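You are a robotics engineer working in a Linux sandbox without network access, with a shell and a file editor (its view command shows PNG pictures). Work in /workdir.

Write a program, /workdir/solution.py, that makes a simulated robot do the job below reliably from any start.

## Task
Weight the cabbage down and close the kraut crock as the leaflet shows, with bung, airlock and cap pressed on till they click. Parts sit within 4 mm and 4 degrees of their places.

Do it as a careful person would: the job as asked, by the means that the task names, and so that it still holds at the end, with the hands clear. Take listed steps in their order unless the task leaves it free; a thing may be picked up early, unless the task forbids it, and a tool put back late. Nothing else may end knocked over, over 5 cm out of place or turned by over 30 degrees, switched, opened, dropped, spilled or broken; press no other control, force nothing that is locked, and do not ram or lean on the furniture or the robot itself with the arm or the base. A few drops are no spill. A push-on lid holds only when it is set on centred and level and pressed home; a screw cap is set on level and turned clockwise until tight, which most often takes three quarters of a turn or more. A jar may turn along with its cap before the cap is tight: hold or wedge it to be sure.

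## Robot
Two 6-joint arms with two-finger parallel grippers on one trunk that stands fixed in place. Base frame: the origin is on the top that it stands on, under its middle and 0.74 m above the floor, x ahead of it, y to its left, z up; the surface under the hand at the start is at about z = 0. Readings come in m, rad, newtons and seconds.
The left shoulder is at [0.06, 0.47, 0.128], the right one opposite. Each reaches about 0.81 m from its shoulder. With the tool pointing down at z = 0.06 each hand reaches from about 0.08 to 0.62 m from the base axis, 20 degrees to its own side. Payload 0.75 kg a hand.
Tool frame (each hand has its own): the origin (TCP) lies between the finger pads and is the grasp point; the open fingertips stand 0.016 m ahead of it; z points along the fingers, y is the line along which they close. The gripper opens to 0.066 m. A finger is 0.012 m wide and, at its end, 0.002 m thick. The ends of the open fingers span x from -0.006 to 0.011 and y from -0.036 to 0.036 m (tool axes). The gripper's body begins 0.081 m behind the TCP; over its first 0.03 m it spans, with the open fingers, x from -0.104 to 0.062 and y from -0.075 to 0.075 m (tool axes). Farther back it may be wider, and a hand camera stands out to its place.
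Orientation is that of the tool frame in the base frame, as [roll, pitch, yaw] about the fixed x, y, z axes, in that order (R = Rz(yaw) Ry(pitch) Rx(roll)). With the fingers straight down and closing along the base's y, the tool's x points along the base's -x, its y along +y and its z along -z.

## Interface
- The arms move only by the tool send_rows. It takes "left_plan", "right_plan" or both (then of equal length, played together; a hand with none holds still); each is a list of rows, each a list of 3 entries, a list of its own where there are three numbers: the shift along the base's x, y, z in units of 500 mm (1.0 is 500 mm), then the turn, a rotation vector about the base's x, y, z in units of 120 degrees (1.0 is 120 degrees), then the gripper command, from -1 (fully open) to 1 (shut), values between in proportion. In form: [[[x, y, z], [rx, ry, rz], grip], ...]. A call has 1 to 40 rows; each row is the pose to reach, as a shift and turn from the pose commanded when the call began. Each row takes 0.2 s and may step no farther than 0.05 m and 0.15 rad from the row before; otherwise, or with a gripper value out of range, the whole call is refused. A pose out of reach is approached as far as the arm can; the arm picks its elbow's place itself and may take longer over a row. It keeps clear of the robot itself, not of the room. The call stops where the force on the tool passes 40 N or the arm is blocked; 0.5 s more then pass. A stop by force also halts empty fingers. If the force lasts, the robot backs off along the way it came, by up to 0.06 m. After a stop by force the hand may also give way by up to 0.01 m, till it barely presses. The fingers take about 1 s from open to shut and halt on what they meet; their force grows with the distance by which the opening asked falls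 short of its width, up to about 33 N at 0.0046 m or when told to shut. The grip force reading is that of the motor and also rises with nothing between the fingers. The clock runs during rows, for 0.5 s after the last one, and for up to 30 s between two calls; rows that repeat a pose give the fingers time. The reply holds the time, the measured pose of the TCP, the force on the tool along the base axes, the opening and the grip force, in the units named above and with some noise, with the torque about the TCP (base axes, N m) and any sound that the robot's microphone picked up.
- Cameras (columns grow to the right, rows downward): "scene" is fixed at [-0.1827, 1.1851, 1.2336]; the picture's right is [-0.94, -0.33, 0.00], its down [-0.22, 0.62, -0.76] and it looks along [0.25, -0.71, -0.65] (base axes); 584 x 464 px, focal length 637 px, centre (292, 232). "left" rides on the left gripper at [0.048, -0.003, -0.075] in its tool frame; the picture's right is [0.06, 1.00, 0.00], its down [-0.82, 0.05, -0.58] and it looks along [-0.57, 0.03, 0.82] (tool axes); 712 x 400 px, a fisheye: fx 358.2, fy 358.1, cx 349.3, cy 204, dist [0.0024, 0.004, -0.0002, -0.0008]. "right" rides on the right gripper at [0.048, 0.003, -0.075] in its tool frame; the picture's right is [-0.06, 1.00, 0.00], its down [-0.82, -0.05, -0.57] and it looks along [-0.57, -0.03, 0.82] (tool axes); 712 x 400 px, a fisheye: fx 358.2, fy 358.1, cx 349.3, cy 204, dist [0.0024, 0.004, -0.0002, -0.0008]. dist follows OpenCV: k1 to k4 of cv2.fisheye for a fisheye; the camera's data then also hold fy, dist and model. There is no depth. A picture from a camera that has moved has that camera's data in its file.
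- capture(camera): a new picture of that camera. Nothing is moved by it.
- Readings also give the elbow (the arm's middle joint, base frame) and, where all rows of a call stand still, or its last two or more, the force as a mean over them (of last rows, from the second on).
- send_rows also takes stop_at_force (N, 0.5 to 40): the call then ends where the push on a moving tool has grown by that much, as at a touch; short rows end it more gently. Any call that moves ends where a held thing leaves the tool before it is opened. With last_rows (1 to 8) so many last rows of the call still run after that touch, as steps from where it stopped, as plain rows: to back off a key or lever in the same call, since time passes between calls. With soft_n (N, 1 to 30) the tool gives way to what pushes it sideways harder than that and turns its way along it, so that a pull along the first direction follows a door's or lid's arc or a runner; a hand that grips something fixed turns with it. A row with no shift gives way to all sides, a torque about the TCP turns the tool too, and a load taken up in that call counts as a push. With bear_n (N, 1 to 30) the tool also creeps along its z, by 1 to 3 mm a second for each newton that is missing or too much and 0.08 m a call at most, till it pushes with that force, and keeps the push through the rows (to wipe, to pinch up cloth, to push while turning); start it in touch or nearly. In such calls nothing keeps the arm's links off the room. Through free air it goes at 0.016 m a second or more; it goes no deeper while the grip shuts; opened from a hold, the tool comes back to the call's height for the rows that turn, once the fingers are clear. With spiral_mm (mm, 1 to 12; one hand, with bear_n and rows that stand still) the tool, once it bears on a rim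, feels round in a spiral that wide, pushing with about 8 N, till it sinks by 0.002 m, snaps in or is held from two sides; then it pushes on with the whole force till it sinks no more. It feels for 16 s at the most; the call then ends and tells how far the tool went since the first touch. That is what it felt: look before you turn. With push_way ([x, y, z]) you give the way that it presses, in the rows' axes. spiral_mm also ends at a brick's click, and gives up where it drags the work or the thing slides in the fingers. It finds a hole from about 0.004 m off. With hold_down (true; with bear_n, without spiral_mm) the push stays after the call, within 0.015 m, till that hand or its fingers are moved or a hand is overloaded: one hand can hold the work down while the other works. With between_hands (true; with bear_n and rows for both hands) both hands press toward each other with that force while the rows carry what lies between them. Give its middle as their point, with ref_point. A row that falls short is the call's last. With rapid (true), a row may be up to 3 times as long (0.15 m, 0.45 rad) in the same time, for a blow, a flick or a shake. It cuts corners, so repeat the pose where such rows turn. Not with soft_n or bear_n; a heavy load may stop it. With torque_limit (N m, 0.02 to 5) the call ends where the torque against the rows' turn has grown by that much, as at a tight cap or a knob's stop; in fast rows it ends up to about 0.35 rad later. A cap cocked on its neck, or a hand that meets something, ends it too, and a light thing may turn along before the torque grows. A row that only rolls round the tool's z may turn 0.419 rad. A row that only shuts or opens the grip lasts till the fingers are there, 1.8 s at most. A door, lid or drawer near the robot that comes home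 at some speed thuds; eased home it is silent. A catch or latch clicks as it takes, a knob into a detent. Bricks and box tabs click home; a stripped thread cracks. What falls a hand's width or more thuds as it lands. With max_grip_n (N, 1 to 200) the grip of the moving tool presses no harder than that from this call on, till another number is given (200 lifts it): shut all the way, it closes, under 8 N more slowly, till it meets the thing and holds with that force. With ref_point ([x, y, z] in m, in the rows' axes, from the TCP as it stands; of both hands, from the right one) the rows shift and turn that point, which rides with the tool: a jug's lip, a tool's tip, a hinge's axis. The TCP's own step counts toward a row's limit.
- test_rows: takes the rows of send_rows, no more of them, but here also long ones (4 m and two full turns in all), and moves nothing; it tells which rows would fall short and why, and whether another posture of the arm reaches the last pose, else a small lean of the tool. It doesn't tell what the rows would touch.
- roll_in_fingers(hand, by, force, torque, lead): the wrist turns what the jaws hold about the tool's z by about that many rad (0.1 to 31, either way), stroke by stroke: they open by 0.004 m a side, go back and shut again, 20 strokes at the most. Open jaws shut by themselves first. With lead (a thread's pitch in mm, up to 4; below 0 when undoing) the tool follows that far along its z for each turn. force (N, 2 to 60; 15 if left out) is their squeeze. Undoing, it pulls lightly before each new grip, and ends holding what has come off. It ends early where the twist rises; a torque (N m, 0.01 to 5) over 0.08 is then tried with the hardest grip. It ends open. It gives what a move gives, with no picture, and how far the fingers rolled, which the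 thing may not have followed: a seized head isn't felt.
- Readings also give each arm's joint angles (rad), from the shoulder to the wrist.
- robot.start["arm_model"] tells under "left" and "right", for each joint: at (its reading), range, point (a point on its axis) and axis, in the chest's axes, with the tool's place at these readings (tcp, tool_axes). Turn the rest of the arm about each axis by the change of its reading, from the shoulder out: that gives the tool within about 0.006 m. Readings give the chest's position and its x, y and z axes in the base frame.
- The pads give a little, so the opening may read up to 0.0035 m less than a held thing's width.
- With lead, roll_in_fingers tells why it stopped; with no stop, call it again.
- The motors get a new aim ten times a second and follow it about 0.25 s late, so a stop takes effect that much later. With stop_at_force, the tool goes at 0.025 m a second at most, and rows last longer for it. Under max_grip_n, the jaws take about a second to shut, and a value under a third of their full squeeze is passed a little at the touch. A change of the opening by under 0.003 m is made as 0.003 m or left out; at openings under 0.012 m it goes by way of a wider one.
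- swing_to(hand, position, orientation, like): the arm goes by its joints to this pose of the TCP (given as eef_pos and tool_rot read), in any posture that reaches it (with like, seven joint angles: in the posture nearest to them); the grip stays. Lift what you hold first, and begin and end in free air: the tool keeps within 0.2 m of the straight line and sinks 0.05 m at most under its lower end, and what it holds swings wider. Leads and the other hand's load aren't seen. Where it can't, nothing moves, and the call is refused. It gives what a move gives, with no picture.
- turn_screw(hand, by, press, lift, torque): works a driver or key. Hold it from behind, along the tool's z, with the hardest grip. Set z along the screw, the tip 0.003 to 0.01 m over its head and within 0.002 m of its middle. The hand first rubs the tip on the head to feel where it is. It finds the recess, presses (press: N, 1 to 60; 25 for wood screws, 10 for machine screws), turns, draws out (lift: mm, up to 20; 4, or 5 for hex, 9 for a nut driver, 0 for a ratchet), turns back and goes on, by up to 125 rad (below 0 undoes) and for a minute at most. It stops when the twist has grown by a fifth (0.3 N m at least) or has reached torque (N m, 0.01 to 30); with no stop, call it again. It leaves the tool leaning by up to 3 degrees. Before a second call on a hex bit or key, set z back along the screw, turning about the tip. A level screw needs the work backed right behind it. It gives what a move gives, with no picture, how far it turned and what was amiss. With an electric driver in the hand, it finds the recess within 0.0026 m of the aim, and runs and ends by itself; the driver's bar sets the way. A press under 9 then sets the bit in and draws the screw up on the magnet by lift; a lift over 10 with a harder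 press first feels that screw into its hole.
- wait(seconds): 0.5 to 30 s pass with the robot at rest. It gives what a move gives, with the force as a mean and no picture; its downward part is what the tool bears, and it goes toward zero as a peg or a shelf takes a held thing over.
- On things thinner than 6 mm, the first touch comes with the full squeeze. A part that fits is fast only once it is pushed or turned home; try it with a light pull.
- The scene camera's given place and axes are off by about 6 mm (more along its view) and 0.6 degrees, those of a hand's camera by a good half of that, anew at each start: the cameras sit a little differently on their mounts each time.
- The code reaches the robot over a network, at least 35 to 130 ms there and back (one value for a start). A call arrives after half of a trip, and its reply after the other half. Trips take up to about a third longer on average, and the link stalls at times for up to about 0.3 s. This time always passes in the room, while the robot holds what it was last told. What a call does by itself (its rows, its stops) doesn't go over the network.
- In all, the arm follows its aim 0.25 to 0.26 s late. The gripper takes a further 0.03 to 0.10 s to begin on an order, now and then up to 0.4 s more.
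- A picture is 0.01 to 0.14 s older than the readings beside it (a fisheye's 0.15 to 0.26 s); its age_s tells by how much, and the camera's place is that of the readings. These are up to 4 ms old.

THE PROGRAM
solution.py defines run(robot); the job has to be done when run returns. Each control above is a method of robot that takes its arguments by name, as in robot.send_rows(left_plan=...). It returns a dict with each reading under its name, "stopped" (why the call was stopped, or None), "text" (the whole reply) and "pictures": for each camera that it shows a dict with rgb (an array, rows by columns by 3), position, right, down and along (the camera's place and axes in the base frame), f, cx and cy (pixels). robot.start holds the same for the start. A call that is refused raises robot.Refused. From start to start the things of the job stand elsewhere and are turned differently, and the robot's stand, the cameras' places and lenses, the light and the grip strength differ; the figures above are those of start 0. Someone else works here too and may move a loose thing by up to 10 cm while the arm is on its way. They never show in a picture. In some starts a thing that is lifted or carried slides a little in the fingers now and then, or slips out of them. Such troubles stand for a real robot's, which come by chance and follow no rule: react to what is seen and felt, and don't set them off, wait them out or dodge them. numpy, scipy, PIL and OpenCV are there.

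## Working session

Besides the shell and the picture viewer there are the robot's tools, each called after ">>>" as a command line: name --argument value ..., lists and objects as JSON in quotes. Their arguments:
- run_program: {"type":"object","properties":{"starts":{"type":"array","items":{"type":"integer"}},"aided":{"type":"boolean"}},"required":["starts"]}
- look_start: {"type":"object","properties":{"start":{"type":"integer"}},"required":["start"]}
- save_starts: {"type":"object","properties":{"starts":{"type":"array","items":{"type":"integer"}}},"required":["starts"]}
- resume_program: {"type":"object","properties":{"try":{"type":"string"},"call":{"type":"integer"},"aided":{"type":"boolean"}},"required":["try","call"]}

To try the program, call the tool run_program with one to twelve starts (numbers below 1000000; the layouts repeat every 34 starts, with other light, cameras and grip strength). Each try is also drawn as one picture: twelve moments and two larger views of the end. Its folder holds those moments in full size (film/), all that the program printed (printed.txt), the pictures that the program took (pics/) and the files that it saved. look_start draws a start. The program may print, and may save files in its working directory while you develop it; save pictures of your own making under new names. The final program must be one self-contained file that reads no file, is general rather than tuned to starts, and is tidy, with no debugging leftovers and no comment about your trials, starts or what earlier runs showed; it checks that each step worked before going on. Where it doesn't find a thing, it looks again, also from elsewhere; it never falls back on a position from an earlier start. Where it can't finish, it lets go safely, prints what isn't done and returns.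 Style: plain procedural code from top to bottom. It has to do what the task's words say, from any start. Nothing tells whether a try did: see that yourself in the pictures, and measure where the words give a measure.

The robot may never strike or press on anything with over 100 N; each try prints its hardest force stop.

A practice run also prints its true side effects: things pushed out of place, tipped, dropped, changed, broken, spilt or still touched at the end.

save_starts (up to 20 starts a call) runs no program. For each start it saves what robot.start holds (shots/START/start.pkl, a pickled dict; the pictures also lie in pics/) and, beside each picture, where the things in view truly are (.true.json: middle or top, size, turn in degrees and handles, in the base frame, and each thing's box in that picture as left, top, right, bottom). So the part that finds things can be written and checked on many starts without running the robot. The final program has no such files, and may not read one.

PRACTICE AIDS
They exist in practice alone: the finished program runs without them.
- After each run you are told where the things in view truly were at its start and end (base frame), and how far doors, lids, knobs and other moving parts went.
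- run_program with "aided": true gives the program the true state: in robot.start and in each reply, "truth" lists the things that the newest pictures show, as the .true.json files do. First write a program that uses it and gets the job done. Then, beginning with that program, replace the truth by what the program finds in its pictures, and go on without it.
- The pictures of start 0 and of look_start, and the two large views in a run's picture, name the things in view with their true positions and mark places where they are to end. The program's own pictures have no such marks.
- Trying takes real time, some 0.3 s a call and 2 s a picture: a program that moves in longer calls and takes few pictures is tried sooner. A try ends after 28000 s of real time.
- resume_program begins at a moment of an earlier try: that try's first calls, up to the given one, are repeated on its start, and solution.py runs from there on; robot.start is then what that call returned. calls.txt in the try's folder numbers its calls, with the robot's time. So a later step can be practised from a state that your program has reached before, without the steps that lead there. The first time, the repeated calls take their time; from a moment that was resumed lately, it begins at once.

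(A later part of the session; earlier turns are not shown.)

```bash
cd /workdir && cat src/10_geometry.py src/20_things.py
```

```text
from types import SimpleNamespace

import cv2
import numpy as np
from scipy.linalg import block_diag
from scipy.spatial import ConvexHull
from scipy.spatial.transform import Rotation

HANDS = ("left", "right")
X, Y, Z = np.eye(3)
DEG = np.pi / 180
inv = np.linalg.inv
norm = np.linalg.norm


# ---------------------------------------------------------------- rigid motions

def turn(axis, angle=1.0):
    """Rotation matrices for the rotation vectors axis * angle."""
    vectors = np.asarray(axis, float) * np.asarray(angle, float)[..., None]
    return Rotation.from_rotvec(vectors.reshape(-1, 3)).as_matrix().reshape(vectors.shape + (3,))


def frame(rotation=np.eye(3), origin=(0, 0, 0)):
    rotation, origin = np.asarray(rotation), np.asarray(origin)
    pose = np.zeros(np.broadcast_shapes(rotation.shape[:-2], origin.shape[:-1]) + (4, 4))
    pose[..., :3, :3], pose[..., :3, 3], pose[..., 3, 3] = rotation, origin, 1
    return pose


def moved(pose, points):
    return points @ np.swapaxes(pose[..., :3, :3], -1, -2) + pose[..., None, :3, 3]


def shifted(pose, shift):
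    return frame(origin=shift) @ pose


def nudged(pose, step):
    """The pose shifted by step[:3] and turned about its own origin by step[3:]."""
    return frame(turn(step[3:]) @ pose[:3, :3], pose[:3, 3] + step[:3])


def step_to(start, goal):
    spin = Rotation.from_matrix(goal[:3, :3] @ start[:3, :3].T).as_rotvec()
    return np.r_[goal[:3, 3] - start[:3, 3], spin]


def twist(axes, point):
    """Turns a step in these axes, about this point, into one about the base frame's origin."""
    return np.block([[axes, np.cross(point, axes.T).T], [np.zeros((3, 3)), axes]])


def unit(vectors):
    return vectors / (norm(vectors, axis=-1, keepdims=True) + 1e-12)


def angle_between(a, b):
    return np.arccos(np.clip(np.sum(unit(a) * unit(b), axis=-1), -1, 1))


def spread(metres, degrees):
    """Covariance of a pose step from standard deviations of its shift and its turn."""
    return np.diag(np.r_[np.ones(3) * metres, np.ones(3) * degrees * DEG] ** 2)


# ---------------------------------------------------------------- arm kinematics

SHOULDER = {"left": frame(origin=(0.06, 0.47, 0.128)), "right": frame(origin=(0.06, -0.47, 0.128))}
UPPER_ARM, FOREARM, HAND_LENGTH = np.array([0.05955, 0, 0.3]), 0.3, 0.1997
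# The wrist stays bent one way, well away from its straight posture.
JOINT_LOW = np.array([-1.9, -1.2, 0.28, -2.6, 0.40, -2.9])
JOINT_HIGH = np.array([1.9, 1.15, 2.85, 2.6, 2.10, 2.9])


def chain(base, joints):
    """Tool pose, joint axes and points on these axes, for one or many sets of joint angles."""
    q = np.moveaxis(np.asarray(joints), -1, 0)
    waist = base[:3, :3] @ turn(Z, q[0])
    forearm = waist @ turn(Y, q[1] + q[2])
    rolled = forearm @ turn(Z, q[3])
    tool = rolled @ turn(Y, q[4]) @ turn(Z, q[5])
    elbow = base[:3, 3] + waist @ turn(Y, q[1]) @ UPPER_ARM
    wrist = elbow + FOREARM * forearm[..., 2]
    shoulder = np.broadcast_to(base[:3, 3], elbow.shape)
    axes = [waist[..., 2], waist[..., 1], waist[..., 1], forearm[..., 2], rolled[..., 1], tool[..., 2]]
    points = [shoulder, shoulder, elbow, wrist, wrist, wrist]
    return frame(tool, wrist + HAND_LENGTH * tool[..., 2]), np.stack(axes, -2), np.stack(points, -2)


def solve_chain(base, pose):
    """Joint angles for tool poses; a pose out of reach gives a straight elbow."""
    pose = inv(base) @ pose
    wrist = pose[..., :3, 3] - HAND_LENGTH * pose[..., :3, 2]
    waist = np.arctan2(wrist[..., 1], wrist[..., 0])
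    reach, upper = norm(wrist, axis=-1), norm(UPPER_ARM)
    bend = np.arccos(np.clip((reach ** 2 - upper ** 2 - FOREARM ** 2) / (2 * upper * FOREARM), -1, 1))
    offset = np.arctan2(UPPER_ARM[0], UPPER_ARM[2])
    shoulder = (np.arccos(wrist[..., 2] / reach) - offset
                - np.arctan2(FOREARM * np.sin(bend), upper + FOREARM * np.cos(bend)))
    rest = turn(Y, -shoulder - bend - offset) @ turn(Z, -waist) @ pose[..., :3, :3]
    return np.stack([waist, shoulder, bend + offset, np.arctan2(rest[..., 1, 2], rest[..., 0, 2]),
                     np.arccos(np.clip(rest[..., 2, 2], -1, 1)),
                     np.arctan2(rest[..., 2, 1], -rest[..., 2, 0])], -1)


def joint_room(joints):
    """Angle left to the nearest joint limit; negative beyond it."""
    room = np.minimum(joints - JOINT_LOW, JOINT_HIGH - joints)
    return np.minimum(room.min(-1), joints[..., 2] - JOINT_LOW[2] - 0.12)


# ---------------------------------------------------------------- solids

def tube(inner, outer, low, high):
    return np.array([inner, outer, low, high])


def hull(points):
    """A convex solid as the planes that bound it."""
    return np.unique(ConvexHull(points).equations.round(6), axis=0)


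def corners(xs, ys, zs):
    return np.array([(x, y, z) for x in xs for y in ys for z in zs])


def distance_to(solid, points):
    """Signed distance of points from a tube or a hull."""
    if solid.ndim == 2:
        return (points @ solid[:, :3].T + solid[:, 3]).max(-1)
    inner, outer, low, high = solid
    radius = np.hypot(points[..., 0], points[..., 1])
    across = np.maximum(radius - outer, inner - radius) if inner else radius - outer
    along = np.maximum(low - points[..., 2], points[..., 2] - high)
    return np.minimum(np.maximum(across, along), 0) + np.hypot(np.maximum(across, 0), np.maximum(along, 0))


def hides(solid, points, eye, margin):
    """Which sight lines from the points to the eye pass through the solid, grown by margin."""
    rays = eye - points + 1e-12
    if solid.ndim == 2:
        rate = rays @ solid[:, :3].T
        meet = (margin - points @ solid[:, :3].T - solid[:, 3]) / rate
        enter, leave = np.where(rate < 0, meet, 0).max(1), np.where(rate > 0, meet, 1).min(1)
        return np.maximum(enter, 0) < np.minimum(leave, 1)
    inner, outer, low, high = solid
    a = np.sum(rays[:, :2] ** 2, 1)
    nearest = -np.sum(rays[:, :2] * points[:, :2], 1) / a
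    miss = np.sum(points[:, :2] ** 2, 1) - a * nearest ** 2
    half, bore = (np.sqrt(np.maximum(max(r, 0) ** 2 - miss, 0) / a)
                  for r in (outer + margin, inner and inner - margin))
    ends = (np.array([[low - margin], [high + margin]]) - points[:, 2]) / rays[:, 2]
    enter = np.maximum(np.maximum(ends.min(0), nearest - half), 0)
    leave = np.minimum(np.minimum(ends.max(0), nearest + half), 1)
    return (enter < leave) & ((enter < nearest - bore) | (leave > nearest + bore))


# ---------------------------------------------------------------- edges: rows of point and tangent

def arc(radius, height, count, centre=(0, 0), start=0, end=2 * np.pi):
    a = start + (end - start) * (np.arange(count) + 0.5) / count
    return np.stack([centre[0] + radius * np.cos(a), centre[1] + radius * np.sin(a), 0 * a + height,
                     -np.sin(a), np.cos(a), 0 * a], 1)


def line(start, end, count):
    start, end = np.array(start, float), np.array(end, float)
    points = start + (end - start) * (np.arange(count)[:, None] + 0.5) / count
    return np.hstack([points, np.tile(unit(end - start), (count, 1))])


def outline(points, count):
    return np.vstack([line(a, b, count) for a, b in zip(points, np.roll(points, -1, axis=0))])


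def flanks(radius, low, high, eye):
    """The two straight edges of an upright cylinder's silhouette."""
    facing = np.arctan2(eye[1], eye[0])
    half = np.arccos(min(radius / np.hypot(eye[0], eye[1]), 1))
    count = int(np.clip((high - low) / 0.0025, 3, 14))
    sides = [radius * np.array([np.cos(a), np.sin(a), 0]) for a in (facing - half, facing + half)]
    return np.vstack([line(side + low * Z, side + high * Z, count) for side in sides])


# ---------------------------------------------------------------- what the things look like

def shape(solids, rings=(), cylinders=(), edges=(), **more):
    """Solids give occlusion and clearance; rings, cylinders' flanks and edges are what a picture shows."""
    edges = np.vstack([arc(radius, height, int(14 + 800 * radius)) for radius, height in rings] + list(edges))
    return SimpleNamespace(solids=solids, edges=edges, cylinders=cylinders, skin=edges[::3, :3],
                           extent=norm(edges[:, :3], axis=1).max(), **more)


def block(points):
    return shape([hull(points)], edges=[outline(points, 3)])


def follower_shape():
    holes = [arc(0.0023, 0.007, 6, radius * turn(Z, k * 2 * np.pi / count)[:2, 0])
             for count, radius in ((12, 0.044), (6, 0.025)) for k in range(count)]
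    return shape([tube(0, 0.058, 0, 0.007), tube(0, 0.0078, 0, 0.043)],
                 [(0.0573, 0.0072), (0.058, 0.0006), (0.006, 0.043)], [(0.0078, 0.010, 0.039)], holes)


def weight_shape():
    edges = [outline([(-0.0172, 0.0279, 0.0327), (0.0172, 0.0279, 0.0327),
                      (0.0172, 0.039, 0.0327), (-0.0172, 0.039, 0.0327)], 6)]
    for z in (0.0014, 0.0179):
        edges += [arc(0.0573, z, 36, start=0.045, end=np.pi - 0.045), arc(0.0109, z, 8, start=0.24, end=np.pi - 0.24)]
        edges += [line((side * 0.0109, 0.0026, z), (side * 0.0572, 0.0026, z), 10) for side in (1, -1)]
    rim = 0.0573 * turn(Z, np.linspace(0.045, np.pi - 0.045, 19))[..., 0]
    return shape([hull(np.vstack([rim, rim + 0.0179 * Z])), hull(corners((-0.0172, 0.0172), (0.0279, 0.039), (0, 0.0327)))],
                 edges=edges)


def fingers_shape(width):
    edges = []
    for side in (1, -1):
        near, far, back, outer, outer_back = (
            (x, side * (width / 2 + y), z) for x, y, z in ((0.0095, 0, 0.0161), (-0.0016, 0, 0.0163), (-0.016, 0.0034, -0.03),
                                                           (0.0108, 0.0053, 0.0056), (0.0162, 0.0154, -0.02)))
        edges += [line(near, far, 8)[1:-1], line(far, back, 16)[1:], line(outer, outer_back, 16)[1:]]
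    return shape([], edges=edges)


SHAPES = {
    "crock": shape([tube(0, 0.0702, 0.003, 0.0667), tube(0.0625, 0.0702, 0.003, 0.1218),
                    tube(0.0625, 0.078, 0.1158, 0.1218), tube(0.075, 0.078, 0.1158, 0.1315)],
                   [(0.078, 0.131), (0.075, 0.1317), (0.0625, 0.1218), (0.0625, 0.0667), (0.0779, 0.1158)]
                   + [(0.0702, z) for z in (0.0215, 0.025, 0.0953, 0.0988)], [(0.0702, 0.01, 0.11)]),
    "follower": follower_shape(),
    "weight": weight_shape(),
    "gasket": shape([tube(0.0632, 0.0725, 0, 0.0038)], [(r, z) for r in (0.0632, 0.0725) for z in (0, 0.0038)]),
    "lid": shape([tube(0.0121, 0.0718, 0.0063, 0.0126), tube(0.0121, 0.0205, 0.002, 0.0365)],
                 [(0.072, 0.0126), (0.0718, 0.0063), (0.0206, 0.036), (0.0141, 0.0365), (0.0121, 0.0073)],
                 [(0.0205, 0.017, 0.033)]),
    "bung": shape([tube(0.0067, 0.0159, 0.014, 0.0278), tube(0.0067, 0.0117, 0, 0.0278)],
                  [(0.0159, 0.0278), (0.0159, 0.014), (0.0067, 0.0278), (0.0104, 0)],
                  [(0.0159, 0.015, 0.027), (0.0117, 0.004, 0.012)]),
    "airlock": shape([tube(0, 0.0175, 0.027, 0.082), tube(0, 0.0046, 0.002, 0.082)],
                     [(0.0175, 0.082), (0.0177, 0.027), (0.0035, 0), (0.0175, 0.0512), (0.0175, 0.0531)],
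                     [(0.0175, 0.03, 0.08), (0.0046, 0.006, 0.024)]),
    "float": shape([tube(0, 0.0109, 0, 0.0328)], [(0.0101, 0.0328), (0.0109, 0)], [(0.0109, 0.002, 0.03)]),
    "cap": shape([tube(0, 0.0209, 0, 0.012)], [(0.021, 0.012), (0.0209, 0)], [(0.0209, 0.002, 0.01)]),
    "block": block(corners((-0.06, 0.06), (-0.03, 0.03), (0, 0.03))),
    "rest": block(corners((-0.08, 0.08), (-0.044, 0.044), (0, 0.016))),
    "salt box": block(corners((-0.069, 0.069), (-0.059, 0.059), (0, 0.11))),
    "tamper": shape([tube(0, 0.04, 0, 0.11), tube(0, 0.022, 0, 0.253)], [(0.04, 0), (0.022, 0.253)]),
    "cabbage": shape([tube(0, 0.078, 0, 0.137)], [(0.078, 0.137)]),
    "leaflet": block(np.vstack([corners((-0.21, 0.21), (-0.097, 0.097), (0,)), corners((-0.21, 0.21), (0.03, 0.06), (0.265,))])),
    "trunk": shape([tube(0, 0.05, 0, 0.12), hull(np.vstack([corners((-0.03, 0.03), (-0.03, 0.03), (0.1,)),
                                                            corners((-0.2, -0.1), (-0.03, 0.03), (0.6,))]))], [(0.2, 0.6)]),
    "arm base": shape([tube(0, 0.115, 0, 0.025), tube(0, 0.09, 0, 0.15)], [(0.09, 0.15)]),
}

# Where a part is pinched: its width there, the points in its own frame, and how far up the pads these may lie.
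HOLDS = {"follower": (0.0156, [(0, 0, 0.030)], (0.012,)),
         "weight": (0.012, [(0, 0.0335, 0.027)], (0.006, 0.004)),
         "gasket": (0.0093, [(0, 0.0678, 0.002)], (0.004,)),
         "lid": (0.041, [(0, 0, 0.027)], (0.010, 0.006)),
         "bung": (0.032, [(0, 0, 0.022)], (0.006, 0.004)),
         "airlock": (0.035, [(0, 0, 0.05), (0, 0, 0.062)], (0.011, 0.007)),
         "float": (0.022, [(0, 0, 0.028)], (0.005,)),
         "cap": (0.042, [(0, 0, 0.008)], (0.005, 0.003))}
```

```bash
cd /workdir && cat src/30_hand.py src/35_vision.py
```

```text
# ---------------------------------------------------------------- the robot's own shape

OPEN = 0.066
MOUNT = {"left": frame(turn((-0.49023, -0.46170, 1.45984)), (0.04822, -0.00281, -0.07504)),
         "right": frame(turn((-0.46881, -0.49813, 1.57469)), (0.04797, 0.00305, -0.07359))}
# Sections of a finger from its tip back: z, least and greatest x, inner and outer face.
FINGER = np.array([[0.0163, -0.0016, 0.0095, 0.0000, 0.0020],
                   [0.0110, -0.0034, 0.0104, 0.0004, 0.0039],
                   [0.0056, -0.0053, 0.0113, 0.0008, 0.0058],
                   [-0.0050, -0.0090, 0.0135, 0.0016, 0.0105],
                   [-0.0125, -0.0115, 0.0152, 0.0022, 0.0137],
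                   [-0.0200, -0.0140, 0.0170, 0.0027, 0.0170],
                   [-0.0350, -0.0195, 0.0250, 0.0038, 0.0235],
                   [-0.0500, -0.0270, 0.0320, 0.0050, 0.0270],
                   [-0.0700, -0.0240, 0.0240, 0.0060, 0.0270]])
# Balls (x, y, z, radius) that cover the rail, the two camera housings and the wrist.
PALM = np.array([(0, y, -0.088, 0.024) for y in np.linspace(-0.06, 0.06, 7)]
                + [(0.048, 0, -0.078, 0.015), (0.03, 0, -0.085, 0.012), (-0.055, 0, -0.122, 0.018),
                   (-0.092, -0.01, -0.11, 0.029), (-0.092, 0.01, -0.11, 0.029),
                   (-0.01, 0, -0.125, 0.036), (-0.005, 0, -0.16, 0.04), (0, 0, -0.2, 0.042)])


def finger_corners(width, side):
    return np.array([(x, side * (width / 2 + y), z)
                     for z, *section in FINGER for x in section[:2] for y in section[2:]])


def finger_solids(width):
    return [hull(finger_corners(width, side)) for side in (1, -1)]


def arm_balls(hand, joints):
    """Centres and radii of balls that cover the arm and the hand, without the fingers."""
    tool, _, points = chain(base(hand), joints)
    shoulder, elbow, wrist = (points[..., [k], :] for k in (1, 2, 3))
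    along = np.linspace(0.15, 1, 6)[:, None]
    centres = [moved(tool, PALM[:, :3]), shoulder + (elbow - shoulder) * along, wrist + (elbow - wrist) * along]
    return np.concatenate(centres, -2), np.r_[PALM[:, 3], [0.04] * 12]


def other(hand):
    return HANDS[1 - HANDS.index(hand)]


# ---------------------------------------------------------------- what is known, and how well
# The arms' joint offsets, the cameras' mounts and the things' poses are unknowns of one
# least-squares problem, which takes in every sighting of a thing in a hand's picture.

world = SimpleNamespace()


def unknown(prior, **more):
    """Six more unknowns with this prior covariance."""
    first = len(world.covariance)
    world.covariance = block_diag(world.covariance, prior)
    world.unknowns.append(SimpleNamespace(value=np.zeros(6), weight=inv(prior), slot=slice(first, first + 6), **more))
    return world.unknowns[-1]


def site(anchor, prior, holder=None):
    """An uncertain pose near the anchor, in the base frame or in the holder's tool frame."""
    return unknown(prior, anchor=anchor, holder=holder)


def local_error(read):
    """What the joint offsets leave unexplained near one posture."""
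    return unknown(np.diag(np.square([0.0005, 0.0006, 0.0006, 0.0015, 0.0015, 0.0015])), near=read)


def begin(robot):
    vars(world).update(robot=robot, arms={}, things={}, sightings=[], unknowns=[], covariance=np.zeros((0, 0)))
    for hand in HANDS:
        world.arms[hand] = SimpleNamespace(
            offsets=unknown(np.diag((np.array([0.7, 0.7, 0.7, 2.5, 2.5, 2.5]) * DEG) ** 2)),
            base=site(SHOULDER[hand], spread(0.004, 0.7)), mount=site(MOUNT[hand], spread(0.0025, 0.25), hand),
            local=local_error(np.zeros(6)),
            opening=OPEN, load=None)
        add_thing(hand + " arm's base", "arm base", frame(origin=SHOULDER[hand][:3, 3] * (1, 1, 0)))
    add_thing("trunk", "trunk", frame())
    take_readings(robot.start)


def take_readings(reply):
    for hand, arm in world.arms.items():
        rotation = Rotation.from_euler("xyz", reply[hand + "_tool_rot"]).as_matrix()
        arm.read = solve_chain(SHOULDER[hand], frame(rotation, reply[hand + "_eef_pos"]))
        arm.width = reply[hand + "_width"]
        arm.force = np.array(reply[hand + "_contact_force"])


def add_thing(name, kind, pose, prior=spread(0.01, 5)):
    world.things[name] = SimpleNamespace(name=name, kind=kind, shape=SHAPES[kind], site=site(pose, prior))
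    return world.things[name]


def joints(hand, arms=None):
    """The true joint angles: the readings corrected by the calibration."""
    arm = (arms or world.arms)[hand]
    return arm.read + arm.offsets.value + arm.local.value


def own_pose(place):
    return nudged(place.anchor, place.value)


def base(hand):
    return own_pose(world.arms[hand].base)


def tool_at(hand, posture):
    return chain(base(hand), posture)[0]


def joints_for(hand, pose):
    return solve_chain(base(hand), pose)


def tool(hand):
    return tool_at(hand, joints(hand))


def pose_of(thing):
    return (tool(thing.site.holder) if thing.site.holder else np.eye(4)) @ own_pose(thing.site)


def locate(place, arms):
    """A site's pose in the base frame, and how it moves with each unknown."""
    slopes, parent = np.zeros((6, len(world.covariance))), np.eye(4)
    if place.holder:
        arm = arms[place.holder]
        parent, axes, points = chain(base(place.holder), joints(place.holder, arms))
        slopes[:, arm.base.slot] = twist(np.eye(3), points[0])
        slopes[:, arm.offsets.slot] = slopes[:, arm.local.slot] = np.hstack([np.cross(points, axes), axes]).T
    pose = parent @ own_pose(place)
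    slopes[:, place.slot] = twist(parent[:3, :3], pose[:3, 3])
    return pose, slopes


def seen_from(hand, place, arms):
    """A site's pose in a camera's frame, and how it moves with each unknown."""
    camera, camera_slopes = locate(arms[hand].mount, arms)
    pose, slopes = locate(place, arms)
    return inv(camera) @ pose, inv(twist(camera[:3, :3], pose[:3, 3])) @ (slopes - camera_slopes)


def calibrate(rounds=2):
    """Gauss-Newton steps on all unknowns; sightings that disagree with the rest lose their weight."""
    for _ in range(rounds):
        prior = block_diag(*(block.weight for block in world.unknowns))
        rows, misses = [], []
        for sighting in world.sightings:
            pose, slopes = seen_from(sighting.hand, sighting.site, sighting.arms)
            miss = sighting.target - sighting.root @ step_to(sighting.pose, pose)
            trust = 1 / np.sqrt(1 + miss @ miss / 16) if sighting.settled else 1
            sighting.settled = True
            rows.append(trust * sighting.root @ slopes)
            misses.append(trust * miss)
        rows, misses = np.vstack(rows), np.concatenate(misses)
        world.covariance = inv(prior + rows.T @ rows)
        step = world.covariance @ (rows.T @ misses - prior @ np.concatenate([b.value for b in world.unknowns]))
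        for block in world.unknowns:
            block.value = block.value + step[block.slot]


# ---------------------------------------------------------------- pictures

BORDER = 150
DICE = np.random.default_rng(0)


def develop(hand, shot):
    """A picture with its edge maps and with the state of both arms."""
    for arm in world.arms.values():
        if np.abs(arm.read - arm.local.near).max() > 0.15:
            arm.local = local_error(arm.read)
    image = cv2.GaussianBlur(shot["rgb"].astype(np.float32), (0, 0), 0.7)
    image += 0.6 * (image - image.mean(2, keepdims=True))
    across, down = (cv2.Sobel(image, -1, *order, scale=0.125) for order in ((1, 0), (0, 1)))
    xx, xy, yy = (np.sum(a * b, 2) for a, b in ((across, across), (across, down), (down, down)))
    steep = [np.sqrt(np.abs(xx * c * c + 2 * xy * c * s + yy * s * s))
             for c, s in turn(Z, np.arange(8) * np.pi / 8)[:, :2, 0].astype(np.float32)]
    clear = [np.maximum(steep[k] - steep[k - 4], 0) for k in range(8)]
    edginess = [np.pad(cv2.GaussianBlur(edge / (edge + 10), (0, 0), 1), BORDER) for edge in clear]
    return SimpleNamespace(hand=hand, rgb=shot["rgb"], image=image, edginess=edginess, dist=shot["dist"],
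                           focal=np.array([shot["f"], shot["fy"]]), centre=np.array([shot["cx"], shot["cy"]]),
                           arms={side: SimpleNamespace(**vars(arm)) for side, arm in world.arms.items()})


def look(hand):
    return develop(hand, world.robot.capture(camera=hand)["pictures"][hand])


def camera_of(picture):
    return locate(picture.arms[picture.hand].mount, picture.arms)[0]


def project(picture, points):
    """Pixels of points in the camera's frame."""
    radius = np.hypot(points[..., 0], points[..., 1]) + 1e-12
    angle = np.arctan2(radius, points[..., 2])
    bent = angle * np.polyval([*picture.dist[::-1], 1], angle ** 2)
    return points[..., :2] * (bent / radius)[..., None] * picture.focal + picture.centre


def rays_of(picture, pixels):
    """Sight lines of pixels in the camera's frame."""
    offset = (pixels - picture.centre) / picture.focal
    angle = bent = norm(offset, axis=-1, keepdims=True)
    for _ in range(3):
        angle = bent / np.polyval([*picture.dist[::-1], 1], angle ** 2)
    return np.concatenate([unit(offset) * np.sin(angle), np.cos(angle)], -1)


def sample(image, pixels):
    flat = pixels.reshape(len(pixels), -1, 2).astype(np.float32)
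    values = cv2.remap(image, flat[..., 0], flat[..., 1], cv2.INTER_LINEAR, borderMode=cv2.BORDER_REPLICATE)
    return values.reshape(pixels.shape[:-1] + image.shape[2:])


def in_view(picture, points, apart_from=None):
    """Which points (camera's frame) lie in the picture, hidden neither by the robot nor by another thing."""
    pixels = project(picture, points)
    free = np.all((pixels > 3) & (pixels < np.array(picture.rgb.shape[1::-1]) - 4), 1)
    camera = camera_of(picture)
    points, eye = moved(camera, points), camera[:3, 3]
    bodies = [(tool_at(hand, joints(hand, picture.arms)), finger_solids(arm.width), 0.002)
              for hand, arm in picture.arms.items() if apart_from is None or apart_from.kind != "fingers"]
    bodies += [(pose_of(thing), thing.shape.solids, 0.001) for thing in world.things.values() if thing is not apart_from]
    for pose, solids, margin in bodies:
        local = moved(inv(pose), np.vstack([points, eye]))
        for solid in solids:
            if distance_to(solid, local[-1]) > margin:
                free &= ~hides(solid, local[:-1], local[-1], margin)
    centres, radii = arm_balls(other(picture.hand), joints(other(picture.hand), picture.arms))
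    ways = unit(points - eye)
    along = np.clip(ways @ (centres - eye).T, 0, norm(points - eye, axis=1)[:, None])
    return free & np.all(norm(eye + along[..., None] * ways[:, None] - centres, axis=2) > radii, 1)


# ---------------------------------------------------------------- fitting a shape's edges to a picture

def facing_edges(form, pose):
    """The edges that a shape shows at this pose in the camera's frame."""
    eye = inv(pose)[:3, 3]
    edges = np.vstack([form.edges] + [flanks(*cylinder, eye) for cylinder in form.cylinders])
    for solid in form.solids:
        edges = edges[~hides(solid, edges[:, :3], eye, -0.0005)]
    return edges


def drawn(picture, edges, pose):
    """Pixels and normals of edge points, and how far these shift along the normals with a step of the pose."""
    points = moved(pose, edges[:, :3])
    pixels = project(picture, points)
    rates = (project(picture, points[:, None] + 1e-6 * np.eye(3)) - pixels[:, None]) / 1e-6
    tangents = unit(np.einsum("nk,nkp->np", edges[:, 3:] @ pose[:3, :3].T, rates))
    normals = tangents[:, ::-1] * (1, -1)
    rates = np.einsum("nkp,np->nk", rates, normals)
    return pixels, normals, np.hstack([rates, np.cross(points - pose[:3, 3], rates)])


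def find_edges(picture, pixels, normals, reach):
    """Distance along each normal to the likeliest edge of the picture, and a weight for its clearness."""
    steps = np.arange(-reach - 1, reach + 1.1, 0.5)
    probes = pixels[:, None] + normals[:, None] * steps[:, None]
    aside = normals[:, None, ::-1] * (1, -1)
    before, on, after = (sample(picture.image, probes + k * aside) for k in (-1, 0, 1))
    profile = (before + on + after) / 3
    steep = norm(profile[:, 2:] - profile[:, :-2], axis=2)
    clear = np.maximum(steep - norm(after - before, axis=2)[:, 1:-1] / 2, 0)[:, 1:-1]
    peaks = (steep[:, 1:-1] >= steep[:, 2:]) & (steep[:, 1:-1] > steep[:, :-2])
    best = np.argmax(peaks * np.sqrt(clear) * np.exp(-(steps[2:-2] / reach) ** 2), 1)
    each = np.arange(len(pixels))
    a, b, c = (steep[each, best + k] for k in range(3))
    strength = (peaks * clear)[each, best]
    return (steps[2:-2][best] + np.clip(0.25 * (a - c) / np.minimum(a - 2 * b + c, -1e-6), -0.3, 0.3),
            strength ** 2 / (strength ** 2 + 7 ** 2))


def likely_poses(picture, edges, expected, covariance):
    """The poses within the uncertainty at which most edges agree, the best one first."""
    pixels, _, slopes = drawn(picture, edges, expected)
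    middle = edges[:, :3].mean(0, keepdims=True)
    point = moved(expected, middle)
    centre = project(picture, point)[0]
    rates = (project(picture, point + 1e-6 * np.eye(3)) - centre).T / 1e-6
    rates = np.hstack([rates, np.cross(point - expected[:3, 3], rates)])
    scatter = rates @ covariance @ rates.T
    gain = covariance @ rates.T @ inv(scatter)
    reach = int(min(3.5 * np.sqrt(np.linalg.eigvalsh(scatter)[-1]) + 3, BORDER))
    shifts = np.stack(np.meshgrid(*[np.arange(-reach, reach + 1)] * 2), -1)
    penalty = 0.004 * np.sum(shifts @ inv(scatter + np.eye(2)) * shifts, -1, dtype=np.float32)

    def placed(step, shift):
        for _ in range(3):
            step = step + gain @ (centre + shift - project(picture, moved(nudged(expected, step), middle))[0])
        return nudged(expected, step)

    # Shifts across the picture are searched in full; size and turn are sampled.
    rest = covariance - gain @ rates @ covariance
    count = int(min(3 * np.mean(np.sum(slopes @ rest * slopes, 1)), 40))
    scored = []
    for step in [np.zeros(6), *DICE.multivariate_normal(np.zeros(6), 1.5 * rest, count, check_valid="ignore")]:
        pixels, normals, _ = drawn(picture, edges, placed(step, 0))
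        pixels = np.clip(np.round(pixels).astype(int), 0, np.array(picture.rgb.shape[1::-1]) - 1) + BORDER
        ways = np.round(np.arctan2(normals[:, 1], normals[:, 0]) * 8 / np.pi).astype(int) % 8
        score = sum(picture.edginess[way][v - reach:v + reach + 1, u - reach:u + reach + 1]
                    for (u, v), way in zip(pixels, ways)) / len(edges) - penalty
        scored.append((score.max(), placed(step, shifts.reshape(-1, 2)[score.argmax()])))
    return [pose for _, pose in sorted(scored, key=lambda pair: -pair[0])]


def shown_edges(picture, thing, pose):
    """The thing's edges that the picture should show, and their share of all that face the camera."""
    facing = facing_edges(thing.shape, pose)
    edges = facing[in_view(picture, moved(pose, facing[:, :3]), thing)]
    return edges, len(edges) / max(len(facing), 1) * (len(edges) > 12)


def refine(picture, thing, pose, expected, covariance):
    """Draw a pose onto the picture's edges; gives a sighting."""
    weight = inv(covariance)
    for reach in (4, 3, 2, 1.5, 1.5):
        if reach in (4, 2):
            edges, share = shown_edges(picture, thing, pose)
            if share < 0.15:
                return None
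        pixels, normals, slopes = drawn(picture, edges, pose)
        gaps, clearness = find_edges(picture, pixels, normals, reach)
        step = np.zeros(6)
        for width in reach * np.array([1, 0.6, 0.4, 0.3]):
            trust = clearness / (1 + ((gaps - slopes @ step) / width) ** 2) / (0.4 * reach) ** 2
            step = np.linalg.solve(weight + slopes.T * trust @ slopes,
                                   slopes.T @ (trust * gaps) - weight @ step_to(expected, pose))
        start, pose = pose, nudged(pose, step)
    # Blur and glare make things look a little larger or smaller, and rounded edges move with the light.
    size = norm(pixels - pixels.mean(0), axis=1).mean()
    depth = np.r_[pose[:3, 3] * 0.2 / size, 0, 0, 0]
    rows = np.linalg.qr(np.sqrt(trust)[:, None] * np.column_stack([slopes, gaps]), mode="r")[:6]
    blur = rows[:, :6] @ (np.outer(depth, depth) + spread(0.00015, 10 / size)) @ rows[:, :6].T
    rows = np.linalg.solve(np.linalg.cholesky(np.eye(6) + blur), rows)
    surprise = step_to(expected, pose)
    return SimpleNamespace(hand=picture.hand, arms=picture.arms, site=thing.site, settled=False, pose=start,
                           root=rows[:, :6], target=rows[:, 6], found=pose, pixels=pixels, share=share,
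                           quality=np.mean(clearness * np.exp(-((gaps - slopes @ step) / 0.9) ** 2)),
                           surprise=surprise @ weight @ surprise)


def fit(picture, thing, expected, covariance):
    """The best fit of a thing near its expected pose; None if too little of it is in view."""
    edges, share = shown_edges(picture, thing, expected)
    if share < 0.15:
        return None
    fits = [refine(picture, thing, pose, expected, covariance)
            for pose in likely_poses(picture, edges, expected, covariance)[:3]]
    return max(filter(None, fits), key=lambda sighting: sighting.quality, default=None)


def sight(picture, thing):
    """Fit a thing where the present knowledge expects it."""
    expected, slopes = seen_from(picture.hand, thing.site, picture.arms)
    return fit(picture, thing, expected, slopes @ world.covariance @ slopes.T + spread(0.0005, 0.5))


def accept(sighting):
    """Take a convincing sighting into the calibration."""
    good = sighting is not None and sighting.quality > 0.33 and sighting.surprise < 40
    if good:
        world.sightings.append(sighting)
        calibrate(1)
    return good


def observe(hand, *wanted):
    """Take a picture and fit the wanted things and other parts near by; gives those that were seen."""
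    picture = look(hand)
    eye = camera_of(picture)[:3, 3]
    others = [thing for thing in world.things.values() if thing.kind in ("crock", *HOLDS)
              and not any(thing is first for first in wanted) and norm(pose_of(thing)[:3, 3] - eye) < 0.4]
    seen = []
    for thing in [*wanted, *others]:
        sighting = sight(picture, thing)
        if sighting and sighting.share > (0.15 if any(thing is first for first in wanted) else 0.5) and accept(sighting):
            seen.append(thing.name)
    return seen
```

```bash
cd /workdir && cat src/40_motion.py src/60_grips.py src/70_handling.py
```

```text
# ---------------------------------------------------------------- clearance

def room_around(points, radii=0, skip=()):
    """Distance of balls from the table and from every thing that is not in a hand."""
    room = points[..., 2].copy()
    for thing in world.things.values():
        if not thing.site.holder and not any(thing is skipped for skipped in skip):
            pose = pose_of(thing)
            local = (points - pose[:3, 3]) @ pose[:3, :3]
            near = np.sum(local ** 2, -1) < (thing.shape.extent + 0.09) ** 2
            for solid in thing.shape.solids:
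                room[near] = np.minimum(room[near], distance_to(solid, local[near]))
    return room - radii


def finger_points(width):
    return np.vstack([finger_corners(width, 1), finger_corners(width, -1)])


def arm_room(hand, postures, skip=()):
    """Room around the arm and the palm: from things, from its own upper arm and from the other arm."""
    centres, radii = arm_balls(hand, postures)
    palm, upper_arm = centres[..., :len(PALM), None, :], centres[..., None, len(PALM):len(PALM) + 6, :]
    own = (norm(palm - upper_arm, axis=-1) - PALM[:, 3:]).min((-1, -2)) - 0.04
    return np.minimum(room_around(centres[..., np.r_[:len(PALM), len(PALM) + 3:len(radii)], :],
                                  radii[np.r_[:len(PALM), len(PALM) + 3:len(radii)]], skip).min(-1), own)


def room_between_arms(hand, postures, other_posture):
    def balls(side, posture):
        centres, radii = arm_balls(side, posture)
        tips = moved(tool_at(side, posture), corners((0,), (-0.03, 0.03), (0, -0.04)))
        return np.concatenate([centres, tips], -2), np.r_[radii, 0.02, 0.032, 0.02, 0.032]

    (mine, radii), (theirs, _) = balls(hand, postures), balls(other(hand), other_posture)
    return (norm(mine[..., None, :] - theirs, axis=-1) - radii[:, None] - radii).min((-1, -2))


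def rooms(hand, postures):
    """Room around the arm, the fingers and the load, and from the other arm, per posture."""
    arm, tools = world.arms[hand], tool_at(hand, postures)
    load = moved(own_pose(arm.load.site), arm.load.shape.skin) if arm.load else np.zeros((1, 3))
    return np.stack([arm_room(hand, postures), room_around(moved(tools, finger_points(arm.width))).min(-1),
                     room_around(moved(tools, load)).min(-1),
                     room_between_arms(hand, postures, joints(other(hand))) - 0.015], -1)


# ---------------------------------------------------------------- moving

# Per joint: the lag that friction causes, the sag per metre of lever, and the give per newton metre.
PLAY = np.array([0.0025, 0.008, 0.004, 0.0015, 0.0025, 0.001])
SAG = np.array([0, 0.04, 0.025, 0.085, 0.04, 0])
GIVE = np.array([0, 0.0022, 0.0022, 0.01, 0.006, 0])


class Trouble(Exception):
    """A step that did not work out."""


def lever(hand, read, along):
    """How far a point on the tool's axis rises with each joint."""
    tool_pose, axes, points = chain(SHOULDER[hand], read)
    return np.cross(axes, tool_pose[:3, 3] + along * tool_pose[:3, 2] - points)[:, 2]


def send(hand, aims, **options):
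    """Play joint aims, one to a row; gives the last reply."""
    arm, aims = world.arms[hand], list(aims)
    while aims:
        start, rows = chain(SHOULDER[hand], arm.aim)[0], []
        while aims and len(rows) < 40 and (not rows or norm(rows[-1][1]) < 1.3):
            arm.aim = aims.pop(0)
            step = step_to(start, chain(SHOULDER[hand], arm.aim)[0])
            rows.append([(step[:3] / 0.5).tolist(), (step[3:] / (120 * DEG)).tolist(), 1 - 2 * arm.opening / OPEN])
        reply = world.robot.send_rows(**{hand + "_plan": rows}, **options)
        take_readings(reply)
        if reply["stopped"] or "out of reach" in reply["text"]:
            resume(hand)
            raise Trouble(f"the {hand} arm was stopped: {reply['stopped'] or 'out of reach'}")
    return reply


def resume(hand):
    """Command the arm to where it stands, so that its aim is known again."""
    arm = world.arms[hand]
    arm.aim, arm.lead, arm.bias = arm.read + SAG * lever(hand, arm.read, -0.1), np.zeros(6), np.zeros(6)
    pose = chain(SHOULDER[hand], arm.aim)[0]
    take_readings(world.robot.swing_to(hand=hand, position=pose[:3, 3].tolist(),
                                       orientation=Rotation.from_matrix(pose[:3, :3]).as_euler("xyz").tolist()))


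def follow(hand, postures, push=None):
    """Move through true postures, aiming beyond them by what sag, friction and a downward push take."""
    arm, aims, start = world.arms[hand], [], joints(hand)
    error, lead, last = start - arm.read, arm.lead, start
    for posture in postures:
        lead = lead + (np.sign(posture - last) * PLAY - lead) * np.minimum(np.abs(posture - last) / 0.004, 1)
        offset = SAG * lever(hand, posture - error, -0.1) - (push or 0) * GIVE * lever(hand, posture - error, 0.01)
        aims.append(posture - error + offset + lead + arm.bias)
        last = posture
    reply = send(hand, aims + aims[-1:])
    if push is None:
        # A joint that moved lags by its friction; what else is off goes into the bias.
        lag = arm.aim - arm.read - offset - arm.bias
        held = np.abs(joints(hand) - start) < 0.003
        lead = np.where(held, np.clip(lag, -PLAY, PLAY), lead)
        arm.bias = np.clip(arm.bias + 0.7 * (lag - lead), -0.03, 0.03)
    arm.lead = lead
    return reply


def eased(count):
    share = np.arange(1, count + 1)[:, None] / count
    return share ** 2 * (3 - 2 * share)


def row_count(steps, pace):
    return int(1.5 * max(norm(steps[..., :3], axis=-1).max() / pace, norm(steps[..., 3:], axis=-1).max() / 0.125)) + 1


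def glide(hand, goal, pace=0.012, push=None):
    """Move the tool in a straight line; pace is in metres a row."""
    start = tool(hand)
    step = step_to(start, goal)
    postures = joints_for(hand, np.array([nudged(start, part) for part in step * eased(row_count(step, pace))]))
    if joint_room(postures).min() < min(joint_room(joints(hand)), 0) - 0.1:
        raise Trouble(f"the {hand} arm can't go straight there")
    return follow(hand, postures, push)


def settle(hand, goal, tolerance=0.0008):
    """Bring the tool to rest at the goal."""
    for _ in range(6):
        miss = step_to(tool(hand), goal)
        if norm(miss[:3]) < tolerance and norm(miss[3:]) < 10 * tolerance:
            break
        glide(hand, goal)


def leg_is_free(hand, start, end):
    """A joint move is free if it keeps a good distance, or near its ends at least theirs."""
    count = int(np.abs((end - start) * (0.6, 0.6, 0.5, 0.25, 0.25, 0.12)).sum() / 0.012) + 3
    postures = np.linspace(start, end, count)
    room, tips = rooms(hand, postures), tool_at(hand, postures)[:, :3, 3]
    needed = [room[k] - 0.003 + 0.15 * norm(tips - tips[k], axis=1)[:, None] for k in (0, -1)]
    return bool(np.all(room > np.minimum(np.minimum(*needed), 0.025)))


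def route(hand, goal):
    """Corners of a free joint path from the present posture to the goal."""
    start = joints(hand)
    if leg_is_free(hand, start, goal):
        return [start, goal]

    def exits(posture):
        pose = tool_at(hand, posture)
        inward = unit((base(hand)[:3, 3] - pose[:3, 3]) * (1, 1, 0))
        shifts = [up * Z + back * inward for up in (0.04, 0.1, 0.17, 0.25) for back in (0, 0.06, 0.13, -0.06)]
        found = [joints_for(hand, shifted(pose, shift)) for shift in shifts]
        found += [posture + (0, -a, b, 0, 0, 0) for a in (0.2, 0.45, 0.7) for b in (-0.3, 0, 0.3)]
        return [posture] + [q for q in found if joint_room(q) > -0.05 and leg_is_free(hand, posture, q)]

    firsts, lasts = exits(start), exits(goal)
    paths = sorted(([start, a, b, goal] for a in firsts for b in lasts),
                   key=lambda path: norm(np.diff(path, axis=0)[:, :3], axis=1).sum())
    for path in paths:
        if leg_is_free(hand, path[1], path[2]):
            return [q for k, q in enumerate(path) if k == 0 or norm(q - path[k - 1]) > 1e-6]
    raise Trouble(f"the {hand} arm finds no free way")


def sweep(hand, path):
    """Move along a joint path, easing in and out at each corner."""
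    postures = []
    for start, end in zip(path, path[1:]):
        poses = tool_at(hand, np.linspace(start, end, 9))
        steps = np.array([step_to(a, b) for a, b in zip(poses, poses[1:])]) * 8
        postures += list(start + (end - start) * eased(row_count(steps, 0.025 if world.arms[hand].load else 0.038)))
    return follow(hand, postures + postures[-1:])


def travel(hand, goal):
    return sweep(hand, route(hand, goal))


def grip(hand, opening, **options):
    """Set the fingers' opening and give them time to get there."""
    arm = world.arms[hand]
    arm.opening = opening
    return send(hand, [arm.aim] * 4, **options)


def viewpoints(hand, target, distance, elevation, azimuth, roll, off_axis):
    """Tool poses whose camera sees the target from the given sides, off_axis from the tool's z."""
    sight_line = turn(Z, azimuth) @ turn(Y, np.pi / 2 + np.asarray(elevation)) @ turn(Z, roll)
    rotation = sight_line @ turn(Y, off_axis)
    eye = target - sight_line[..., 2] * np.asarray(distance)[..., None]
    return frame(rotation, eye - rotation @ MOUNT[hand][:3, 3])


# ---------------------------------------------------------------- choosing how to hold a part

SPINS = frame(turn(Z, np.arange(24) * 15 * DEG))
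APPROACH, GAP = 0.05, 0.005


def grips_of(thing):
    """Tool poses in the thing's frame that pinch it, and a cost for each."""
    width, points, depths = HOLDS[thing.kind]
    options = [(point, depth, flip, lean) for point in points for depth in depths
               for flip in ((0, np.pi) if point[1] else (0,)) for lean in np.arange(-180, 180, 7.5) * DEG]
    grips = np.array([frame(turn(Z, flip) @ turn(Y, np.pi + lean), point) @ frame(origin=(-0.0035, 0, depth - FINGER[0, 0]))
                      for point, depth, flip, lean in options])
    costs = np.array([0.004 / depth for _, depth, _, _ in options])
    fingers, palm = moved(grips, finger_points(width + GAP)), moved(grips, PALM[:, :3])
    free = np.all([(distance_to(solid, fingers).min(1) > 0.001) & (distance_to(solid, palm) > PALM[:, 3] + 0.004).all(1)
                   for solid in thing.shape.solids], 0)
    return grips[free], costs[free]


def strain(hand, poses, ways_out, thing, gap):
    """A cost for holding the thing with the tool at these poses, come to along ways_out; infinite if it can't be."""
    costs = np.zeros(poses.shape[:-2])
    for share in (0, 1, 0.4):
        there = frame(poses[..., :3, :3], poses[..., :3, 3] + share * ways_out)
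        postures = joints_for(hand, there)
        costs += 0.04 / np.maximum(joint_room(postures), 1e-9)
        left = costs < 50
        fingers = room_around(moved(there[left], finger_points(HOLDS[thing.kind][0] + 2 * gap)), skip=[thing]).min(-1)
        body = arm_room(hand, postures[left], skip=[thing])
        costs[left] += 0.001 / np.maximum(fingers - 0.0008, 1e-9) + 0.005 / np.maximum(body - 0.006, 1e-9)
    return np.where(costs < 50, costs + 2 * (1 + poses[..., 2, 2]), np.inf)


def ways_to_pick(hand, thing, grips):
    """For each grip the best turn of the thing about its own axis, as the tool's pose, and its cost."""
    spins = SPINS[:1] if thing.kind == "weight" else SPINS
    poses = pose_of(thing) @ spins[:, None] @ grips
    costs = strain(hand, poses, -APPROACH * poses[..., :3, 2], thing, GAP) + 8 * np.abs(poses[..., 2, 1])
    return poses[costs.argmin(0), np.arange(len(grips))], costs.min(0)


def plans_for(hand, thing, goals):
    """For each goal pose the best way to bring the thing there with this hand."""
    grips, costs = grips_of(thing)
    picks, pick_costs = ways_to_pick(hand, thing, grips)
    usable = np.isfinite(pick_costs)
    if not usable.any():
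        return [SimpleNamespace(cost=np.inf) for _ in goals]
    grips, picks, costs = grips[usable], picks[usable], (costs + pick_costs)[usable]
    costs = costs + strain(hand, goals[:, None] @ grips, hover_height(thing, goals[0]) * Z, thing, GAP / 2)
    return [SimpleNamespace(hand=hand, goal=goal, grip=grips[k], pick=picks[k], cost=row[k])
            for goal, row, k in zip(goals, costs, costs.argmin(1))]


def hover_height(thing, goal):
    """How far over its goal the thing is clear of everything beside it."""
    skin = moved(goal, thing.shape.skin)
    lifts = np.arange(0.012, 0.1, 0.002)
    return next((lift for lift in lifts if room_around(skin + lift * Z, skip=[thing]).min() > 0.011), lifts[-1])


# ---------------------------------------------------------------- placing the cameras

REST = np.array([0, -0.45, 1.5, 0, 1.9, 0])


def views_of(hand, target, distances, elevations, avoid=()):
    """Free postures from which the hand's camera sees the target, clear of the other arm's postures."""
    count = 3000
    poses = viewpoints(hand, target, DICE.uniform(*distances, count), DICE.uniform(*elevations, count) * DEG,
                       DICE.uniform(-np.pi, np.pi, count), DICE.uniform(-np.pi, np.pi, count), np.full(count, 22 * DEG))
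    postures = joints_for(hand, poses)
    postures = postures[joint_room(postures) > 0.05]
    return postures[is_clear(hand, postures, target, avoid)]


def is_clear(hand, postures, target, avoid):
    tools = tool_at(hand, postures)
    clear = (arm_room(hand, postures) > 0.025) & (room_around(moved(tools, finger_points(OPEN))).min(-1) > 0.025)
    eyes = moved(tools, MOUNT[hand][None, :3, 3])
    sight_lines = eyes + (target - eyes) * np.linspace(0, 0.6, 8)[:, None]
    clear &= room_around(sight_lines).min(-1) > 0.005
    for posture in avoid or [joints(other(hand))]:
        centres, radii = arm_balls(other(hand), posture)
        clear &= room_between_arms(hand, postures, posture) > 0.05
        clear &= np.all(norm(sight_lines[..., None, :] - centres, axis=-1) > radii + 0.02, axis=(-1, -2))
    return clear


def go_to_any(hand, postures):
    """Travel to the first of these postures that the arm finds a way to; tells whether there was one."""
    for posture in postures[:4]:
        try:
            path = route(hand, posture)
        except Trouble:
            continue
        sweep(hand, path)
        return True
    return False


def rest(hand):
    if np.abs(joints(hand) - REST).max() > 0.1:
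        travel(hand, REST)


def study(hand, thing, count):
    """Look at a thing from postures that differ as much as may be, which calibrates the arm."""
    target = moved(pose_of(thing), thing.shape.skin).mean(0)
    postures, taken = views_of(hand, target, (0.22, 0.34), (30, 85)), [joints(hand)]
    for _ in range(count):
        novelty = norm((postures[:, None] - taken) * (2, 2, 2, 2, 2, 0.7), axis=2).min(1)
        if go_to_any(hand, postures[np.argsort(-novelty)]):
            taken.append(joints(hand))
            observe(hand, thing)


def watch(hand, target, elevations, avoid):
    """Put the idle hand's camera where it sees the target while the other arm works."""
    pose = inv(tool(hand) @ MOUNT[hand]) @ np.r_[target, 1]
    eye = (tool(hand) @ MOUNT[hand])[:3, 3]
    if (abs(pose[0]) < 0.15 * pose[2] and -0.4 < pose[1] / pose[2] < 0 and pose[2] < 0.33
            and elevations[0] - 8 < 90 - angle_between(eye - target, Z) / DEG < elevations[1] + 8
            and is_clear(hand, joints(hand)[None], target, avoid)[0]):
        return True
    postures = views_of(hand, target, (0.19, 0.3), elevations, avoid)
    tools = tool_at(hand, postures)
    costs = 10 * norm(tools[:, :3, 3] - target, axis=1) - tools[:, 2, 0] * 0.3 + 0.05 / joint_room(postures)
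    if go_to_any(hand, postures[np.argsort(costs)]):
        return True
    rest(hand)
    return False


# ---------------------------------------------------------------- picking and placing

def resite(thing, pose, prior, holder=None):
    """Start afresh on where a thing is; what earlier sightings taught about the arms is kept."""
    thing.site = site(inv(tool(holder)) @ pose if holder else pose, prior, holder)


def pick(plan, thing):
    hand, arm = plan.hand, world.arms[plan.hand]
    in_thing = inv(pose_of(thing)) @ plan.pick
    backed = frame(origin=-APPROACH * Z)
    arm.opening = OPEN
    travel(hand, joints_for(hand, plan.pick @ backed))
    if thing.name not in observe(hand, thing):
        raise Trouble(f"the {thing.name} is not where it was")
    goal = pose_of(thing) @ in_thing
    arm.opening = HOLDS[thing.kind][0] + 2 * GAP
    for back in (0.025, 0.01):
        glide(hand, goal @ frame(origin=-back * Z))
    glide(hand, goal)
    settle(hand, goal, 0.001)
    grip(hand, 0)
    note('gripped', thing.name, arm.width, step_to(goal, tool(hand)) * 1e3)
    if abs(arm.width - HOLDS[thing.kind][0]) > 0.006:
        raise Trouble(f"the fingers missed the {thing.name}")
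    resite(thing, pose_of(thing), spread(0.002, 3), hand)
    arm.load = thing
    glide(hand, shifted(tool(hand), 0.03 * Z))


def align(hand, thing, goal, lift):
    """The tool pose that brings the held thing to this height over the goal."""
    return shifted(goal, lift * Z) @ inv(own_pose(thing.site))


def press(hand, thing, goal, force, beyond=0.004):
    """Lower the held thing along the goal's axis, pushing harder wherever it sticks; tells whether it clicked."""
    push, clicked = 0, False
    for _ in range(40):
        height = (pose_of(thing) - goal)[2, 3]
        reply = follow(hand, [joints_for(hand, align(hand, thing, goal, height - 0.002))] * 2, push)
        now = (pose_of(thing) - goal)[2, 3]
        note('  press', push, step_to(goal, pose_of(thing)) * 1e3, world.arms[hand].force, world.arms[hand].width, [l for l in reply['text'].split('\n') if 'sound' in l or 'click' in l])
        clicked |= "click" in reply["text"]
        if height - now < 0.0008:
            push += 3.5
        if push > force or now < -beyond:
            break
    return clicked


def let_go(hand, lift):
    arm = world.arms[hand]
    thing = arm.load
    glide(hand, tool(hand), push=0)
    grip(hand, min(HOLDS[thing.kind][0] + 1.6 * GAP, OPEN))
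    resite(thing, pose_of(thing), spread(0.002, 2))
    arm.load = None
    glide(hand, shifted(tool(hand), lift * Z))
```

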